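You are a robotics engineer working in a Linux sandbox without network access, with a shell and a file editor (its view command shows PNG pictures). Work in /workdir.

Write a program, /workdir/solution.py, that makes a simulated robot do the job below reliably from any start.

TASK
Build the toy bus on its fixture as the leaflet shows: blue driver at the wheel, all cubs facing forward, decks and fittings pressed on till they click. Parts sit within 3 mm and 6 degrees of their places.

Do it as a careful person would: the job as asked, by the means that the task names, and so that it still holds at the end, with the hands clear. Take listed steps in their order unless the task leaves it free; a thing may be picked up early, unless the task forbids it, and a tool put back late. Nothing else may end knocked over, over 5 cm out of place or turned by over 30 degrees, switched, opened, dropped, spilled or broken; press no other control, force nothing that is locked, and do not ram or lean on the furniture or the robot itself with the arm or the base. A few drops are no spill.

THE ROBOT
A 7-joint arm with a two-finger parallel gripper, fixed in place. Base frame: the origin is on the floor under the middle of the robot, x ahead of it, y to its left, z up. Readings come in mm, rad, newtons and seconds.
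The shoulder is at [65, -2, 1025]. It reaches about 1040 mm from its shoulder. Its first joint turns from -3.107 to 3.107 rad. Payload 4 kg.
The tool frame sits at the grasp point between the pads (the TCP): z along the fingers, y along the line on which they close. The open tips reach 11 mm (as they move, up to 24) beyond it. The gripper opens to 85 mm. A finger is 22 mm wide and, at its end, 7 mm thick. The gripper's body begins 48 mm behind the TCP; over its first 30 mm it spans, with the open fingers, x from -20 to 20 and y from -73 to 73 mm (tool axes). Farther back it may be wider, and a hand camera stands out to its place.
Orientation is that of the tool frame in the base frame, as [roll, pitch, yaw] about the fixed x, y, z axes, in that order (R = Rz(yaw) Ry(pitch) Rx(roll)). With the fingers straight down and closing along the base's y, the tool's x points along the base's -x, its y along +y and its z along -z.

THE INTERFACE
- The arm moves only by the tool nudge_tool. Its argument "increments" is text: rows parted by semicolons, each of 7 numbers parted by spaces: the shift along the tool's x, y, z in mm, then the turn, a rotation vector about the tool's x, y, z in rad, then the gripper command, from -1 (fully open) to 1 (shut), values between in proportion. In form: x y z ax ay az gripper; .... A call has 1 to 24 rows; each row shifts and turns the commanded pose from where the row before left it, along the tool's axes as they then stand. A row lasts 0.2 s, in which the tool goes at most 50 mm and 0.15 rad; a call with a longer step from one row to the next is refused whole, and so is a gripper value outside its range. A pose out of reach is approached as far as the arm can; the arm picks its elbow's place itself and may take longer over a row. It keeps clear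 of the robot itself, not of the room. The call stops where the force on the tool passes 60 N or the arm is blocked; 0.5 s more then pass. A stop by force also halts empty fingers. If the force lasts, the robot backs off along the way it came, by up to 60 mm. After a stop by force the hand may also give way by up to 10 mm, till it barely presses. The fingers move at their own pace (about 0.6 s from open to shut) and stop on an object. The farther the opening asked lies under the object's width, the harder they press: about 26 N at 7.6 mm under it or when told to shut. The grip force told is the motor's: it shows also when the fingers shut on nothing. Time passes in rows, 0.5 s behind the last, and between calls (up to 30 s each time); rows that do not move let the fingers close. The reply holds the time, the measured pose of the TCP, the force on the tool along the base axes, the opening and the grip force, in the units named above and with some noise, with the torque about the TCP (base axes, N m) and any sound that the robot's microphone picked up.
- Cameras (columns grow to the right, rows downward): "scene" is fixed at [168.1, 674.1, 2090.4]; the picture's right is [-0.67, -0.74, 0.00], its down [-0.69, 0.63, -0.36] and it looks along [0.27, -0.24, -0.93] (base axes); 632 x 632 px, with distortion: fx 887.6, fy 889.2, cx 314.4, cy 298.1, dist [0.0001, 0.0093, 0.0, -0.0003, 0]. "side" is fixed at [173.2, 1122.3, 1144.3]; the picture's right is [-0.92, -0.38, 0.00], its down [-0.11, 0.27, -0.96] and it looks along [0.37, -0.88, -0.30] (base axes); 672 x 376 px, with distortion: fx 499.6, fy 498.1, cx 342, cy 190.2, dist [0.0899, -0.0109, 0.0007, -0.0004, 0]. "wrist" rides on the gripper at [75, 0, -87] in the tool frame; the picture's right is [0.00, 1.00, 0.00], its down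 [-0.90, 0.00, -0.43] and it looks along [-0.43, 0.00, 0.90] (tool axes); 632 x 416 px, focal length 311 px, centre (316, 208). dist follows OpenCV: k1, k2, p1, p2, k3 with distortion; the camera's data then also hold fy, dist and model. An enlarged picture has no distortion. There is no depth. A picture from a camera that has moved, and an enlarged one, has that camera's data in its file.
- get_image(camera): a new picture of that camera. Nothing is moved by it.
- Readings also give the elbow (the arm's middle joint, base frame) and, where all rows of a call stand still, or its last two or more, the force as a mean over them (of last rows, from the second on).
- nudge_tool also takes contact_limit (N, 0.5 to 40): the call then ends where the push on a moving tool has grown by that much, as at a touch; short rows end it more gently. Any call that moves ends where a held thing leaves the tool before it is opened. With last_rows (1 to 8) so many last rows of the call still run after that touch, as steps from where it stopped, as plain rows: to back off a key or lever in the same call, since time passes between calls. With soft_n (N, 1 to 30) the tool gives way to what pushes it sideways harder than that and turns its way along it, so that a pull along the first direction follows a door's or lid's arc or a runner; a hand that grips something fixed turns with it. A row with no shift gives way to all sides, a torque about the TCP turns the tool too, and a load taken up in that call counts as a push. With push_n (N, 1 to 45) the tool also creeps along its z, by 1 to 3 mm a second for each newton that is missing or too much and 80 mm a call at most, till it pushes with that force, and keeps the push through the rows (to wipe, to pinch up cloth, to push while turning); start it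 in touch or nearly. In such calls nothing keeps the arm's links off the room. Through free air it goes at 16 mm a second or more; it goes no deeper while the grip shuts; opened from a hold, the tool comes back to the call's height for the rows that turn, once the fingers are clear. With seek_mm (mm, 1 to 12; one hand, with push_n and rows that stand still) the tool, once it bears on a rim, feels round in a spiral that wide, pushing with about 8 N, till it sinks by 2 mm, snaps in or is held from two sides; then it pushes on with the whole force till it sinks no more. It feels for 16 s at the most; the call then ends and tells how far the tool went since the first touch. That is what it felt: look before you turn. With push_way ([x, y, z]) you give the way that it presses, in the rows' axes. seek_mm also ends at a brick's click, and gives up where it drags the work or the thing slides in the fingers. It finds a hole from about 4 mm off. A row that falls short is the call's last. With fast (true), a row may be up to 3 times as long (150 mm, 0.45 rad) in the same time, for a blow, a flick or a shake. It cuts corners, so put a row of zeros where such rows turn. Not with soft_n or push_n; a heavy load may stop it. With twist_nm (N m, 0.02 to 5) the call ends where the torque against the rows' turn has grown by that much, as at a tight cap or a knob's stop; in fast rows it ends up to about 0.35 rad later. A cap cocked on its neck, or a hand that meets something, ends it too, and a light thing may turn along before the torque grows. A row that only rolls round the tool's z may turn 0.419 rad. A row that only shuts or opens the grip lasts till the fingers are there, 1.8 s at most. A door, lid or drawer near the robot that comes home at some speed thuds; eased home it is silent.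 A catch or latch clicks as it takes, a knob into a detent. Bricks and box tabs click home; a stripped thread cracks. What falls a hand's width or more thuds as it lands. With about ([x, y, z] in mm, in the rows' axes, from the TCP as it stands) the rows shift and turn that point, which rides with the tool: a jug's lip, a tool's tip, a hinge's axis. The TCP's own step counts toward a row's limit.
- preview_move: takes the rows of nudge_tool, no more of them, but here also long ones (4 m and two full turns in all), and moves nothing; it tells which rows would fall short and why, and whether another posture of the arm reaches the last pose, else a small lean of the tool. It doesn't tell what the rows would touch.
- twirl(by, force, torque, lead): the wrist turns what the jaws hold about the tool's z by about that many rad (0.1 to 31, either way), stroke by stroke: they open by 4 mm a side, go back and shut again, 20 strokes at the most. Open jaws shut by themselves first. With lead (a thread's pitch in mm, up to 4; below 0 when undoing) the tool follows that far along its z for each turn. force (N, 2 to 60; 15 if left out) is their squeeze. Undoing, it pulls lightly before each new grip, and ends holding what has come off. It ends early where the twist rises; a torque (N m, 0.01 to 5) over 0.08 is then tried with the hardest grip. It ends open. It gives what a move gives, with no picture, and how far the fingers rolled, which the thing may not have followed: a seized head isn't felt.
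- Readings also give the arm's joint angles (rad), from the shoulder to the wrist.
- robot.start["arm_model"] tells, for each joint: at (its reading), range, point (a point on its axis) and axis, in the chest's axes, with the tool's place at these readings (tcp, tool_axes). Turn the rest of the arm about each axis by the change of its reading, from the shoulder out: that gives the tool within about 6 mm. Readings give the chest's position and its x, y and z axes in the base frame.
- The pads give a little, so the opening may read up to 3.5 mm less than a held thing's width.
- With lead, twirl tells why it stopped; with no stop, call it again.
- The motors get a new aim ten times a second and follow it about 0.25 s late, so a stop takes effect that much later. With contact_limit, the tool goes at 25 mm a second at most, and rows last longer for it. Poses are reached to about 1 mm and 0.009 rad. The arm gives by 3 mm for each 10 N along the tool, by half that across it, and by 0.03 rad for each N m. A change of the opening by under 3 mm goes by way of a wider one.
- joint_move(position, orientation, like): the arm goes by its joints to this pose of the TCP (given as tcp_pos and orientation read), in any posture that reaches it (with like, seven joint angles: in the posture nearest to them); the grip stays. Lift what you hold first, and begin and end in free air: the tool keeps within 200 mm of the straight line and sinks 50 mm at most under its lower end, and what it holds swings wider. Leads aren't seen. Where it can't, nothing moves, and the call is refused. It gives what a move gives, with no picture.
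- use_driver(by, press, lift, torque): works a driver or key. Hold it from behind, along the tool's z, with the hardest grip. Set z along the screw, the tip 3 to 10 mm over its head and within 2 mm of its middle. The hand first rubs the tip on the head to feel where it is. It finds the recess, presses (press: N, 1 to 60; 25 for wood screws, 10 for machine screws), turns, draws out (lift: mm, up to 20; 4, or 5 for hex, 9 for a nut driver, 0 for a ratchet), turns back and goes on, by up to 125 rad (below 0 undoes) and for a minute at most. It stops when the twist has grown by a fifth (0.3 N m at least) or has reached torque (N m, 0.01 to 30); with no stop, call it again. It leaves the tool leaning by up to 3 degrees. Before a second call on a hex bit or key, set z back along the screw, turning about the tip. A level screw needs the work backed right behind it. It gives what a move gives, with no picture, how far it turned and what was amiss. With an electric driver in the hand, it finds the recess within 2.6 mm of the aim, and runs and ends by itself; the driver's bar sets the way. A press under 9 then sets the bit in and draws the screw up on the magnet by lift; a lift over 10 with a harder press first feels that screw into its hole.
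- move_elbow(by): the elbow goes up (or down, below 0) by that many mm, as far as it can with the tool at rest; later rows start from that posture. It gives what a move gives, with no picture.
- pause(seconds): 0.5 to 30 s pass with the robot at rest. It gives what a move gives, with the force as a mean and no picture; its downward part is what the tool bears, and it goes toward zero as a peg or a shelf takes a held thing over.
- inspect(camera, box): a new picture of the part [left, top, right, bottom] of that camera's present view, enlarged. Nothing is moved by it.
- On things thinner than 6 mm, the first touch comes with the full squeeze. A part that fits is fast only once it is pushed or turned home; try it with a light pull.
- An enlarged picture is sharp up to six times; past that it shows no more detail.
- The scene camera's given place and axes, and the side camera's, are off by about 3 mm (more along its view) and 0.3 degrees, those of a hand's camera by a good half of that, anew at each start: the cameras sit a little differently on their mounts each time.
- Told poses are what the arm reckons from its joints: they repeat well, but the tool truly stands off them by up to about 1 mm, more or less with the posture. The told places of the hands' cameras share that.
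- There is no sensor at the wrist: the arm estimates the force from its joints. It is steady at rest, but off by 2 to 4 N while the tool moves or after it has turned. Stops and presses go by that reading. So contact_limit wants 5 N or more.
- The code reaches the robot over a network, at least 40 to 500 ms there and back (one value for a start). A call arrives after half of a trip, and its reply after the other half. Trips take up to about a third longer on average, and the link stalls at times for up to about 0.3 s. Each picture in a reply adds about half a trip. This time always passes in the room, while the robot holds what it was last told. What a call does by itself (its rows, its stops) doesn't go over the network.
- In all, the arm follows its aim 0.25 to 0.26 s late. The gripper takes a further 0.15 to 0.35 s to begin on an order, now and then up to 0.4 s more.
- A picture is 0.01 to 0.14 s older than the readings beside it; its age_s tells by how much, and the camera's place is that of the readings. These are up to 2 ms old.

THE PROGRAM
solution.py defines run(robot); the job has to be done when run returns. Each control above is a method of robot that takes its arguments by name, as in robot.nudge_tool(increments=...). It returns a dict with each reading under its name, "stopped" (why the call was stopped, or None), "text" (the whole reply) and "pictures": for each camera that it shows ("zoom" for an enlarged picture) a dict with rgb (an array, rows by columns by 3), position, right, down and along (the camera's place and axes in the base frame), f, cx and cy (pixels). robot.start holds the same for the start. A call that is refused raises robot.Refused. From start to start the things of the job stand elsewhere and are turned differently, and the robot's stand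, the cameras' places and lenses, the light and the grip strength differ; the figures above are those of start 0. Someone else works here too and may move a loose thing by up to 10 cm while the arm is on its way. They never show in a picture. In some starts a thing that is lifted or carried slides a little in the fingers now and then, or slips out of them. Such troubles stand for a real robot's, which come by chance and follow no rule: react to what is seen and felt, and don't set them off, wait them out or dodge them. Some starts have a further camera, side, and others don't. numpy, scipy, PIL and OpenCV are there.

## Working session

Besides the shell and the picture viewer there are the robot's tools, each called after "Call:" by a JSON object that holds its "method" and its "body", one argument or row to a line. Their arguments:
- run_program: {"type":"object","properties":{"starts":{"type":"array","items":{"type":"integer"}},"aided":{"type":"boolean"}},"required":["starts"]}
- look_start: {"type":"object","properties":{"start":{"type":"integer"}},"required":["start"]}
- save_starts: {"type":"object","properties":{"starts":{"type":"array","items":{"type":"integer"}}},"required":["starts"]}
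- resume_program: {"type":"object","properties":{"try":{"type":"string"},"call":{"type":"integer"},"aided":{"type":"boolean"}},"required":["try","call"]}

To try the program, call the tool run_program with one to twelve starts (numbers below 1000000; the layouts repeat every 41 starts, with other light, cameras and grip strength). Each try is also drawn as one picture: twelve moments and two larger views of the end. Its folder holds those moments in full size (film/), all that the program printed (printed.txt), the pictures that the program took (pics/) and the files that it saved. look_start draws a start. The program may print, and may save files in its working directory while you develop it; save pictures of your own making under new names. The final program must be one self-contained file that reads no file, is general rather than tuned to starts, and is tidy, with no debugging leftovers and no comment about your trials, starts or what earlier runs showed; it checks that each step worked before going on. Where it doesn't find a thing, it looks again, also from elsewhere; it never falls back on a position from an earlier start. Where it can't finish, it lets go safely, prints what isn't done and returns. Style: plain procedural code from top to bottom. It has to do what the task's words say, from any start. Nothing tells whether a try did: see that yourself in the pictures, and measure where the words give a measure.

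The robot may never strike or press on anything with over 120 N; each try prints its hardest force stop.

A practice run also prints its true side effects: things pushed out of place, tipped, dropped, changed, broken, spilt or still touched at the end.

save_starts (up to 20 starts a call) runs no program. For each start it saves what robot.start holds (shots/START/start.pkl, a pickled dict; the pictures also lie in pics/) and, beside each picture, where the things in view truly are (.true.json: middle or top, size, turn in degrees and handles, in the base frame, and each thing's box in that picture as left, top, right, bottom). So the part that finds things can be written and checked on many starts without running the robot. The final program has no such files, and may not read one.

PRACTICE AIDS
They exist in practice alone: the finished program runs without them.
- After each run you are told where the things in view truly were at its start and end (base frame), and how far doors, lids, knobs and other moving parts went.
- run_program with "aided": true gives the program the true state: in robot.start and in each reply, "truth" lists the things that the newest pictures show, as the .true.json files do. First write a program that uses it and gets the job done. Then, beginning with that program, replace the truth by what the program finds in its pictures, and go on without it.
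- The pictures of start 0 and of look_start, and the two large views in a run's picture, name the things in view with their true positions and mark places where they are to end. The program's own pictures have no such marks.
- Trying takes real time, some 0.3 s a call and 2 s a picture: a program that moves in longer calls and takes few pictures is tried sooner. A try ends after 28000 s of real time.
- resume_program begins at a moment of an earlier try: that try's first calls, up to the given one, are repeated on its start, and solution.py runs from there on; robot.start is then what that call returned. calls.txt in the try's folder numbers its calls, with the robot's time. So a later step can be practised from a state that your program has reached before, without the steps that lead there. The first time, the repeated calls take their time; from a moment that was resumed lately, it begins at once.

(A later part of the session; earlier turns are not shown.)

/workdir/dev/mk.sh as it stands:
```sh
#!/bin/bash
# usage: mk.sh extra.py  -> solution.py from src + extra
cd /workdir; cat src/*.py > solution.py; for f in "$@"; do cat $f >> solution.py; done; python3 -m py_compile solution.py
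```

```bash
cd /workdir && cat src/60_handle.py src/70_job.py
```

```text
# ---------------------------------------------------------------- handling the parts

def fit(thing, views, span, slack, axes=np.eye(3), guess=None):
    """The thing's pose as the views show it, within the span of where it is thought to be, and the agreement."""
    shape, near = SHAPES[thing["kind"]], as_blockers(around(thing))
    T = search(shape, thing["T"] if guess is None else guess, views, span, near, axes)
    return refine(shape, T, views, slack, near, axes)


def ranked(thing, fits, views):
    """The fits, those first that the views bear out best."""
    shape, near = SHAPES[thing["kind"]], as_blockers(around(thing))
    return sorted(fits, key=lambda pair: -evidence(shape, pair[0], views, near))


def best_way_round(thing, T, views, slack):
    """The best fit among the pose's turns about the thing's own upright line."""
    shape, near = SHAPES[thing["kind"]], as_blockers(around(thing))
    yaws = range(0, shape["period"] or 1, 15 if thing["kind"] in ROUND else 180)
    return ranked(thing, [refine(shape, turned(shape, T, yaw), views, slack, near) for yaw in yaws], views)[0]


def strewn(shape, T, span, count, axes=np.eye(3)):
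    """Poses strewn within the span round T."""
    frame = pivot(shape, T, axes)
    return [frame @ twist(step) @ inverse(frame) @ T for step in RANDOM.uniform(-1, 1, (count, 6)) * span]


def fit_freely(thing, guesses, views):
    """The best fit in any posture that can be reached from these guesses."""
    shape, ground = SHAPES[thing["kind"]], relief(others(thing), STATE["table"])
    span, slack = np.array([3, 3, 3, 4, 4, 4]), (3, 3, 3, 6, 6, 6)
    fits = ranked(thing, [fit(thing, views, span, slack, guess=T) for T in guesses], views)
    for share, keep in ((1, 3), (0.6, 2), (0.3, 1)):
        scatter = share * np.array([6, 6, 12, 15, 15, 15])
        starts = [T for best, _ in fits[:keep] for T in strewn(shape, best, scatter, 8)]
        starts[::2] = [come_to_rest(shape, T, ground) for T in starts[::2]]
        fits = ranked(thing, fits[:keep] + [fit(thing, views, span, slack, guess=T) for T in starts], views)
        flipped = fits[0][0] @ pose(shape["middle"]) @ twist([0, 0, 0, 180, 0, 0]) @ pose(-shape["middle"])
        rivals = [best_way_round(thing, T, views, slack) for T in (fits[0][0], flipped)]
        fits[0] = ranked(thing, [fits[0], *rivals], views)[0]
    return righted(shape, fits[0][0]), fits[0][1]


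def forget(thing, why):
    STATE.update(things=others(thing), stale=True)
    raise Setback("the %s %s" % (thing["kind"], why))


def look_over(thing):
    """Measures a loose thing and its neighbours with the hand camera."""
    kind, shape, views = thing["kind"], SHAPES[thing["kind"]], two_views(thing, 28)
    slack, floor = (3, 3, 1.5, 0, 0, 8), thing["T"][2, 3]
    T, agreement = best_way_round(thing, fit(thing, views, (6, 6, 2, 0, 0, 10), slack)[0], views, slack)
    if agreement < 0.45 or not stands(thing):
        seed, floor = np.r_[middle_of(thing)[:2], corners_of(thing)[:, 2].min()], STATE["table"]
        found = [best_near(kind, views[0], seed, others(thing), rest) for rest in resting_turns(shape)]
        T, agreement = fit_freely(thing, [T, thing["T"]] + [guess["T"] for guess in found if guess["score"]], views)
    if lean_of(T) < 4 and abs(T[2, 3] - floor) < 2.5:
        T = refine(shape, pose(T[:3, 3], yaw_of(T)), views, slack, as_blockers(around(thing)))[0]
        T[2, 3] = floor
    if agreement < 0.33:
        STATE["mistaken"].append(thing)
        forget(thing, "isn't where it was")
    thing.update(T=T, measured=True)
    if kind == "cub":
        votes = [shirt_votes(T, view, as_blockers(around(thing))) for view in views]
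        thing["shirt"] = {name: sum(vote[name] for vote in votes) for name in SHIRTS}
    for other in around(thing, 20):
        if other["kind"] not in FURNITURE and not other.get("built"):
            T, agreement = fit(other, views, (4, 4, 0, 0, 0, 0), (2, 2, 0, 0, 0, 2))
            if agreement > 0.5:
                other["T"] = T


def settle(goal):
    """Goes to the goal and corrects what the arm misses it by."""
    for _ in range(3):
        go(goal)
        if np.abs(untwist(inverse(goal) @ STATE["tool"]) / [1, 1, 2, 1, 1, 0.6]).max() < 0.4:
            break


def lower(goal):
    """Goes down to the goal gently; tells by how much a touch kept the tool short of it."""
    reply = move(goal, stride=2.5, contact_limit=7)
    return STATE["tool"][2, 3] - goal[2, 3] if reply["stopped"] else 0.0


def press(goal, force):
    """Goes down to the goal, ever slower, and on till it pushes with that force; the hand then eases off."""
    rises = [25, 20, 16, 13, 10.5, 8, 6, 4, *np.arange(2.5, -0.6 * force - 3, -force / 8)]
    height = STATE["aimed"][2, 3] - goal[2, 3]
    if not move(*[raised(goal, rise) for rise in rises if rise < height - 0.5], contact_limit=force)["stopped"]:
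        move(goal)


def reach_for(thing, plan):
    """Brings the open fingers down beside the thing, after a last look from just above it."""
    set_grip(plan["opening"])
    tool = thing["T"] @ plan["pose"]
    above = max(corners_of(thing)[:, 2].max() + 8 - hand_bottom(tool, plan["opening"]), 15)
    travel(raised(tool, above))
    T, agreement = fit(thing, [hand_view(corners_of(thing))], (4, 4, 0, 0, 0, 0), (2, 2, 0, 0, 0, 0.5))
    if agreement < 0.28:
        forget(thing, "has been moved")
    thing["T"], tool = T, T @ plan["pose"]
    go(raised(tool, above))
    if lower(tool) > 1.5:
        forget(thing, "stopped the fingers on their way down")


def holding():
    """Whether something keeps the fingers from closing as far as they are told."""
    return STATE["width"] > 42.5 * (1 - STATE["grip"]) + 2


def fit_in_hand(view, hold, tries):
    """How the held thing seems to sit in the fingers, and the agreement; it has slid only if that fits far better."""
    thing = STATE["held"]
    shape, near = SHAPES[thing["kind"]], as_blockers(around(thing))
    start, axes, rolls = view["tool"] @ hold, view["tool"][:3, :3], thing["kind"] in ROUND and shape["period"] > 0
    best = refine(shape, start, [view], (3, 0.3, 3, 0, 3, 0), near, axes)
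    most = 1.15 * evidence(shape, best[0], [view], near)
    for guess in strewn(shape, raised(start, -2), (4, 0, 6, 0, 12, 30 * rolls), tries, axes):
        T, agreement = fit(thing, [view], (3, 0, 4, 0, 6, 10 * rolls), (3, 0.3, 3, rolls, 6, 6 * rolls), axes, guess)
        slide = untwist(inverse(pivot(shape, start, axes)) @ T @ inverse(start) @ pivot(shape, start, axes))
        worth = evidence(shape, T, [view], near) * (1 - np.abs(slide) @ [0.01, 0.01, 0.005, 0.003, 0.003, 0.002])
        if worth > most:
            best, most = (T, agreement), worth
    return inverse(view["tool"]) @ best[0], best[1]


def pick(thing, plan):
    """Grips the thing and lifts it; a glance beforehand lets it be found again if it falls."""
    STATE["earlier view"] = glance(ASIDE)
    STATE["failed reaches"].append(thing["T"] @ plan["pose"])
    reach_for(thing, plan)
    set_grip(plan["width"] - 14)
    if not holding() or abs(STATE["width"] - plan["width"]) > (3.5 if stands(thing) else 6):
        set_grip(plan["opening"])
        forget(thing, "isn't between the fingers as it should be")
    STATE["failed reaches"].pop()
    missed = untwist(inverse(STATE["tool"]) @ thing["T"] @ plan["pose"]) * [1, 0, 1, 0, 1, 0]
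    STATE.update(held=thing, hold=twist(missed) @ inverse(plan["pose"]), plan=dict(plan, goal=thing["T"], fall=0))
    STATE["held view"] = hand_view(corners_of(thing))
    STATE["seeming"] = fit_in_hand(STATE["held view"], STATE["hold"], 0)[0]
    go(raised(STATE["aimed"], 20))


def look_in_hand():
    """Compares the held thing with how it looked before, and allows for what it has slid."""
    kind, then, before = STATE["held"]["kind"], STATE["seeming"], STATE["held view"]
    view = hand_view(corners_of(STATE["held"]))
    now, agreement = fit_in_hand(view, then, 24)
    if not holding() or agreement < 0.3:
        raise Setback("the %s can't be made out in the fingers" % kind)
    sights = [unit(apply(T, SHAPES[kind]["corners"]) - CAMERA[:3, 3]) for T in (now, then)]
    shift, roll = np.linalg.norm(sights[0] - sights[1], axis=1).mean(), abs(yaw_of(inverse(now) @ then))
    changed = edges_kept(SHAPES[kind], before["tool"] @ then, before, view) < 0.65
    if roll > 6 or changed and (shift > 0.005 or roll > 2.5):
        STATE.update({"hold": now @ inverse(then) @ STATE["hold"], "seeming": now, "held view": view})


def let_go(width):
    STATE["held"] = None
    set_grip(width)
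    move(raised(STATE["aimed"], 25))


def set_down(thing, plan):
    """Carries the held thing to the plan's goal, lowers it till it rests and lets it go."""
    tool = raised(plan["goal"], plan["fall"]) @ inverse(STATE["hold"])
    travel(raised(tool, HOVER))
    press(tool, 6)
    thing.update(T=plan["goal"], measured=False)
    thing.pop("place", None)
    let_go(max(plan["opening"], STATE["width"] + 7))


def rake(thing, plan):
    """Draws the thing along the table with the fingertips."""
    path, way, tips = plan["path"], plan["way"], (0, 0, tip_reach(plan["opening"]))
    set_grip(plan["opening"])
    travel(raised(path[0], 40))
    STATE["failed reaches"].append(path[0])
    if lower(path[0]) > 1.5:
        forget(thing, "stopped the fingers on their way down")
    move(*path, stride=6, contact_limit=18)
    drawn = max((apply(STATE["tool"], tips) - apply(path[0], tips)) @ way - 5, 0)
    thing.update(T=pose(way * drawn) @ thing["T"], measured=False)
    move(pose(-3 * way) @ STATE["aimed"], raised(STATE["aimed"], 40))


def shift_one(things, shunned=()):
    """Takes the next measure to park the first of the things that can be gripped; tells whether there is one."""
    for thing in things:
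        plan = moving_plan(thing, others(thing), shunned)
        if plan and thing.get("measured"):
            pick(thing, plan)
            set_down(thing, plan)
            STATE["earlier view"] = None
        elif plan:
            look_over(thing)
        if plan:
            return True
    return False


def make_way(thing, goal):
    """Takes one measure toward a grip on the thing: moves what is in the way, the thing itself, or a neighbour."""
    def distance(other):
        return np.linalg.norm(middle_of(other) - middle_of(thing))

    direct, moving = fitting_plan(thing, goal, fixed_things()), moving_plan(thing, fixed_things())
    if shift_one(in_the_way(thing, direct) + [thing] + in_the_way(thing, moving)):
        return
    plan = raking_plan(thing, others(thing))
    if plan:
        rake(thing, plan)
    elif not shift_one(sorted((other for other in loose_things() if 0 < distance(other) < 170), key=distance), [thing]):
        forget(thing, "offers no grip")


# ---------------------------------------------------------------- putting the parts on the bus

def insert(thing, goal):
    """Sets the held thing into its place and presses it home; a part that should click is held till it does."""
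    clicks, clicking = STATE["clicks"], thing["kind"] in CLICKING
    for _ in range(2):
        travel(raised(goal @ inverse(STATE["hold"]), HOVER))
        look_in_hand()
        tool = goal @ inverse(STATE["hold"])
        settle(raised(tool, HOVER))
        press(tool, 9)
        seated = thing["T"][2, 3] < goal[2, 3] + 2.6
        if seated and clicking and STATE["clicks"] == clicks:
            press(tool, 16)
        if STATE["clicks"] > clicks or (seated and holding() and not clicking):
            return
    STATE["unchecked"] = True
    raise Setback("the %s doesn't go into its place" % thing["kind"])


def press_with_fingertips(thing):
    """Presses on the middle of a part that sits in its place, till it clicks."""
    opening = 30 if thing["kind"] in DECKS else 0
    set_grip(opening)
    points, own = cloud(others(thing)), skin_of(thing)
    tools = [aim([*thing["T"][:2, 3], 0], yaw_of(thing["T"]) + heading) for heading in (ALONG if opening else ANY)]
    top = own[np.linalg.norm(own[:, :2] - thing["T"][:2, 3], axis=1) < 20, 2].max()
    tools = [raised(tool, top + tip_reach(opening)) for tool in tools]
    tool = max(tools, key=lambda tool: in_reach(tool) * clearance(tool, opening, points))
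    travel(raised(tool, 12))
    press(tool, 25)
    move(raised(STATE["aimed"], 30))
    set_grip(60)


def misfit(thing, T):
    """How far a built thing at T is from its place; 1 is as much as is let pass."""
    off = untwist(inverse(thing["place"]) @ T)
    off[5] = wrap(off[5], SHAPES[thing["kind"]]["period"] or 1)
    return np.max(np.abs(off) / [2, 2, 2.8, 4.5, 4.5, 3.5])


def turn_on_peg(thing):
    """Grips a round part that sits turned on its peg, turns it into its place and presses it home again."""
    start, rest = thing["T"], others(thing)
    turn = wrap(yaw_of(thing["place"]) - yaw_of(start), SHAPES[thing["kind"]]["period"])
    grips = open_grips(thing, grips_of(thing, range(-36, 37, 12)), rest)
    plan = best_plan(thing, grips, [start @ pose(yaw=turn)], rest)
    if plan:
        reach_for(thing, plan)
        set_grip(plan["width"] - 14)
        move(*[thing["T"] @ pose(yaw=yaw) @ plan["pose"] for yaw in np.linspace(0, turn, 12)], twist_nm=0.5)
        press(STATE["aimed"], 9)
        let_go(plan["opening"])


def riders(thing):
    """The parts that have been built on the thing."""
    return [other for other in fixed_things() if other.get("built") and other["built"][2] == thing["kind"]]


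def check_fit(thing):
    """Takes a close look at a built thing; if it sits wrong, and nothing holds it, it counts as loose again."""
    views, slack = two_views(thing, 14), (2, 2, 2, 2, 2, 5)
    free = thing["kind"] not in CLICKING and not riders(thing)
    T, agreement = best_way_round(thing, fit(thing, views, (3, 3, 3, 0, 0, 5), slack)[0], views, slack)
    if free and (agreement < 0.4 or misfit(thing, T) > 1):
        T, agreement = fit_freely(thing, [T, thing["T"]], views)
    thing["sits right"] = agreement > 0.3 and misfit(thing, T) < 1
    if thing["sits right"]:
        T = pose([*T[:2, 3], thing["place"][2, 3]], yaw_of(T))
        thing["T"] = T @ twist(untwist(inverse(T) @ thing["T"]) / 2) if thing["kind"] in DECKS else T
    elif free:
        STATE["unchecked"] = True
        if agreement < 0.33:
            forget(thing, "isn't in its place")
        thing.update(T=T, built=None)
        raise Setback("the %s doesn't sit right" % thing["kind"])
    elif thing["kind"] in TURNABLE:
        thing["T"] = pose(thing["place"][:3, 3], yaw_of(T))


def check_bus():
    """Looks over the topmost deck and all that stands on it; after a pop, what had clicked is pressed again."""
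    for deck in [thing for kind in DECKS for thing in fixed_things() if thing["kind"] == kind][-1:]:
        for thing in [deck] + riders(deck):
            if STATE["popped"] and thing["kind"] in CLICKING:
                press_with_fingertips(thing)
        check_fit(deck)
        views = two_views(deck, 40)
        for thing in riders(deck):
            if thing["kind"] not in CLICKING:
                T, agreement = fit(thing, views, (2, 2, 2, 0, 0, 8), (2, 2, 2, 2, 2, 5))
                if agreement < 0.45 or misfit(thing, T) > 1:
                    check_fit(thing)
    STATE.update(unchecked=False, popped=False)


def fit_on(thing, plan, step):
    pick(thing, plan)
    insert(thing, plan["goal"])
    let_go(STATE["width"] + 6)
    thing.update(built=step, T=plan["goal"], place=plan["goal"])
    check_fit(thing)
    for _ in range(2):
        if thing["kind"] in TURNABLE and not thing["sits right"]:
            turn_on_peg(thing)
            check_fit(thing)
    STATE["earlier view"] = None


# ---------------------------------------------------------------- the job

def begin(robot):
    model = robot.start["arm_model"]
    points = np.array(model["point"])
    STATE.clear()
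    STATE.update({"robot": robot, "grip": -1.0, "held": None, "clicks": 0, "popped": False, "things": [],
                  "mistaken": [], "failed reaches": [], "stale": True, "unchecked": False, "earlier view": None,
                  "wound up": True, "table": 740.0, "mount": np.eye(4), "scene mount": np.eye(4),
                  "wrist view": make_view(robot.start["pictures"]["wrist"]),
                  "scene view": make_view(robot.start["pictures"]["scene"]),
                  "shoulder": points[1] + robot.start["chest position"],
                  "arm lengths": np.linalg.norm(points[[3, 5]] - points[[1, 3]], axis=1),
                  "hand length": np.linalg.norm(model["tcp"] - points[5])})
    note(robot.start)
    STATE["aimed"] = STATE["tool"]


def find_in(view, middle, radius, fallen):
    found = find_things(view, middle, radius, STATE["things"], fallen, STATE["mistaken"])
    for thing in STATE["things"]:
        if thing["kind"] == "cub" and "shirt" not in thing:
            thing["shirt"] = shirt_votes(thing["T"], view)
    return found


def still_there(thing, view):
    shape, near = SHAPES[thing["kind"]], as_blockers(around(thing))
    covered = hidden(skin_of(thing)[::10], view["pose"][:3, 3], near).mean() > 0.5
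    return covered or judge(shape, thing["T"], view, near)[1] > 0.3


def lookouts():
    """Tool poses from which the hand camera sees round the bus and over the table, each with the spot it looks at."""
    found = [(tool, thing["T"][:3, 3]) for thing in STATE["things"]
             if thing["kind"] == "fixture" and thing.get("measured") for tool, _ in viewpoints(thing, 190)[::2]]
    for azimuth, distance in itertools.product(range(60, -31, -30), (400, 580)):
        tool = from_polar([distance, azimuth, STATE["table"] + 215, 0, 0, -12])
        found.append((tool, table_spot(azimuth, distance + 60)))
    return found


def take_stock():
    """Finds what is lacking: with the scene camera and the arm on either side, then with the hand camera."""
    again = bool(STATE["things"])
    for azimuth in (ASIDE, 100):
        view = survey(azimuth)
        if azimuth == ASIDE:
            STATE["things"] = fixed_things() + [thing for thing in loose_things() if still_there(thing, view)]
        found = find_in(view, np.array([600, 200, STATE["table"]]), 650, again)
        if azimuth == ASIDE:
            STATE["table view"], STATE["bare table"] = found
        if not lacking(STATE["things"]):
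            break
    for tool, middle in lookouts() if lacking(STATE["things"]) else ():
        if lacking(STATE["things"]):
            travel(tool)
            find_in(hand_view(middle + box(-130, 130, -130, 130, 0, 1)), middle, 190, again)
    STATE["stale"] = False


def next_part(kind, shirt):
    """The loose part that suits the step best: likeliest in colour, then nearest to the fixture."""
    def lead(thing):
        return thing["shirt"][shirt] - max(thing["shirt"][name] for name in SHIRTS if name != shirt) if shirt else 0

    parts = [thing for thing in loose_things()
             if thing["kind"] == kind and (lead(thing) >= 0 or not thing.get("measured"))]
    return min(parts, default=None, key=lambda thing: (-np.clip(round(lead(thing) * 20), -1, 1), from_fixture(thing)))


def from_fixture(thing):
    return np.linalg.norm(thing["T"][:2, 3] - the("fixture")["T"][:2, 3])


def hemmed_in():
    """The small parts that stand too near the fixture to be gripped once the bus is tall."""
    return [thing for thing in loose_things() if thing["kind"] not in DECKS and from_fixture(thing) < 150
            and stands(thing) and not stays_in_reach(thing, next_grips(thing), [])]


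def strays():
    """The loose things that have toppled or lie on others, topmost first; not those that are all but in place."""
    things = [thing for thing in loose_things()
              if not stands(thing) and ("place" not in thing or lean_of(inverse(thing["place"]) @ thing["T"]) > 8)]
    return sorted(things, key=lambda thing: -middle_of(thing)[2])


def open_steps():
    return [step for step in STEPS if not any(thing.get("built") is step for thing in STATE["things"])]


def advance(step):
    """Takes the next measure toward a step of the leaflet."""
    kind, shirt, support, place = step
    if not any(thing["kind"] == "fixture" for thing in STATE["things"]) or not next_part(kind, shirt):
        STATE["stale"] = True
        raise Setback("the %s or the fixture isn't to be found" % kind)
    thing, goal = next_part(kind, shirt), the(support)["T"] @ pose(place)
    if not the("fixture").get("measured"):
        calibrate(the("fixture"))
    elif shift_one(strays()):
        return
    elif STATE["unchecked"]:
        check_bus()
    elif kind == "pillar" and shift_one(hemmed_in()):
        return
    elif not thing.get("measured"):
        look_over(thing)
    elif lean_of(thing["T"]) < 8 and (plan := fitting_plan(thing, goal, others(thing))):
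        fit_on(thing, plan, step)
        STATE["unchecked"] = not open_steps() or open_steps()[0][0] in DECKS or STATE["popped"]
    else:
        make_way(thing, goal)


def recover():
    """Empties the hand: what it still holds is parked on the table, or else put back."""
    thing, plan = STATE["held"], STATE["plan"]
    if holding():
        set_down(thing, parking_plan(thing, [dict(plan, pose=inverse(STATE["hold"]))]) or plan)
    else:
        STATE.update(held=None, things=others(thing), stale=True, unchecked=True)
        set_grip(60)


def unwind():
    """Lifts the hand well clear and brings the joints to the posture in which the arm works, with the elbow up."""
    STATE["wound up"] = False
    move(*cruising(STATE["aimed"], 260, 500))
    azimuth = polar(STATE["tool"])[1]
    goal = from_polar([400, azimuth, STATE["shoulder"][2] + 30, 0, 0, 0])
    if height_of(STATE["tool"]) > 200:
        note(STATE["robot"].joint_move(position=goal[:3, 3].tolist(),
                                       orientation=Rotation.from_matrix(goal[:3, :3]).as_euler("xyz").tolist(),
                                       like=[float(np.radians(azimuth)), 0.3, 0, 1.5, 0, 1.3, 0]))
        STATE["aimed"] = STATE["tool"]


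def finish():
    """Lowers what the hand may still hold till it rests, lets it go, and tells how the job stands."""
    if STATE["held"]:
        lower(raised(STATE["aimed"], -height_of(STATE["aimed"])))
        let_go(STATE["width"] + 7)
    undone = [step[0] for step in open_steps()]
    undone += [thing["kind"] + " (sits wrong)" for thing in fixed_things() if not thing.get("sits right", True)]
    undone += ["the last check"] * STATE["unchecked"]
    print("Not done: " + ", ".join(undone) if undone else "The bus is built.")


def run(robot):
    begin(robot)
    setbacks = []
    for turn in range(300):
        hopeless = turn > 290 or any(setbacks.count(setback) > 5 for setback in setbacks)
        try:
            if STATE["wound up"]:
                unwind()
            elif STATE["held"]:
                recover()
            elif hopeless or not (open_steps() or STATE["unchecked"]):
                park(ASIDE)
                break
            elif STATE["stale"]:
                take_stock()
            elif open_steps():
                advance(open_steps()[0])
            else:
                check_bus()
        except (Setback, robot.Refused) as setback:
            print("Setback:", setback)
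            setbacks.append((len(open_steps()), str(setback)))
            if setbacks.count(setbacks[-1]) > 8:
                break
            move(raised(STATE["aimed"], 40))
    finish()
```

```bash
cd /workdir && cp -r src dev/src_032 && dev/mk.sh dev/dbg.py && wc -l solution.py
```

```text
2183 solution.py
```

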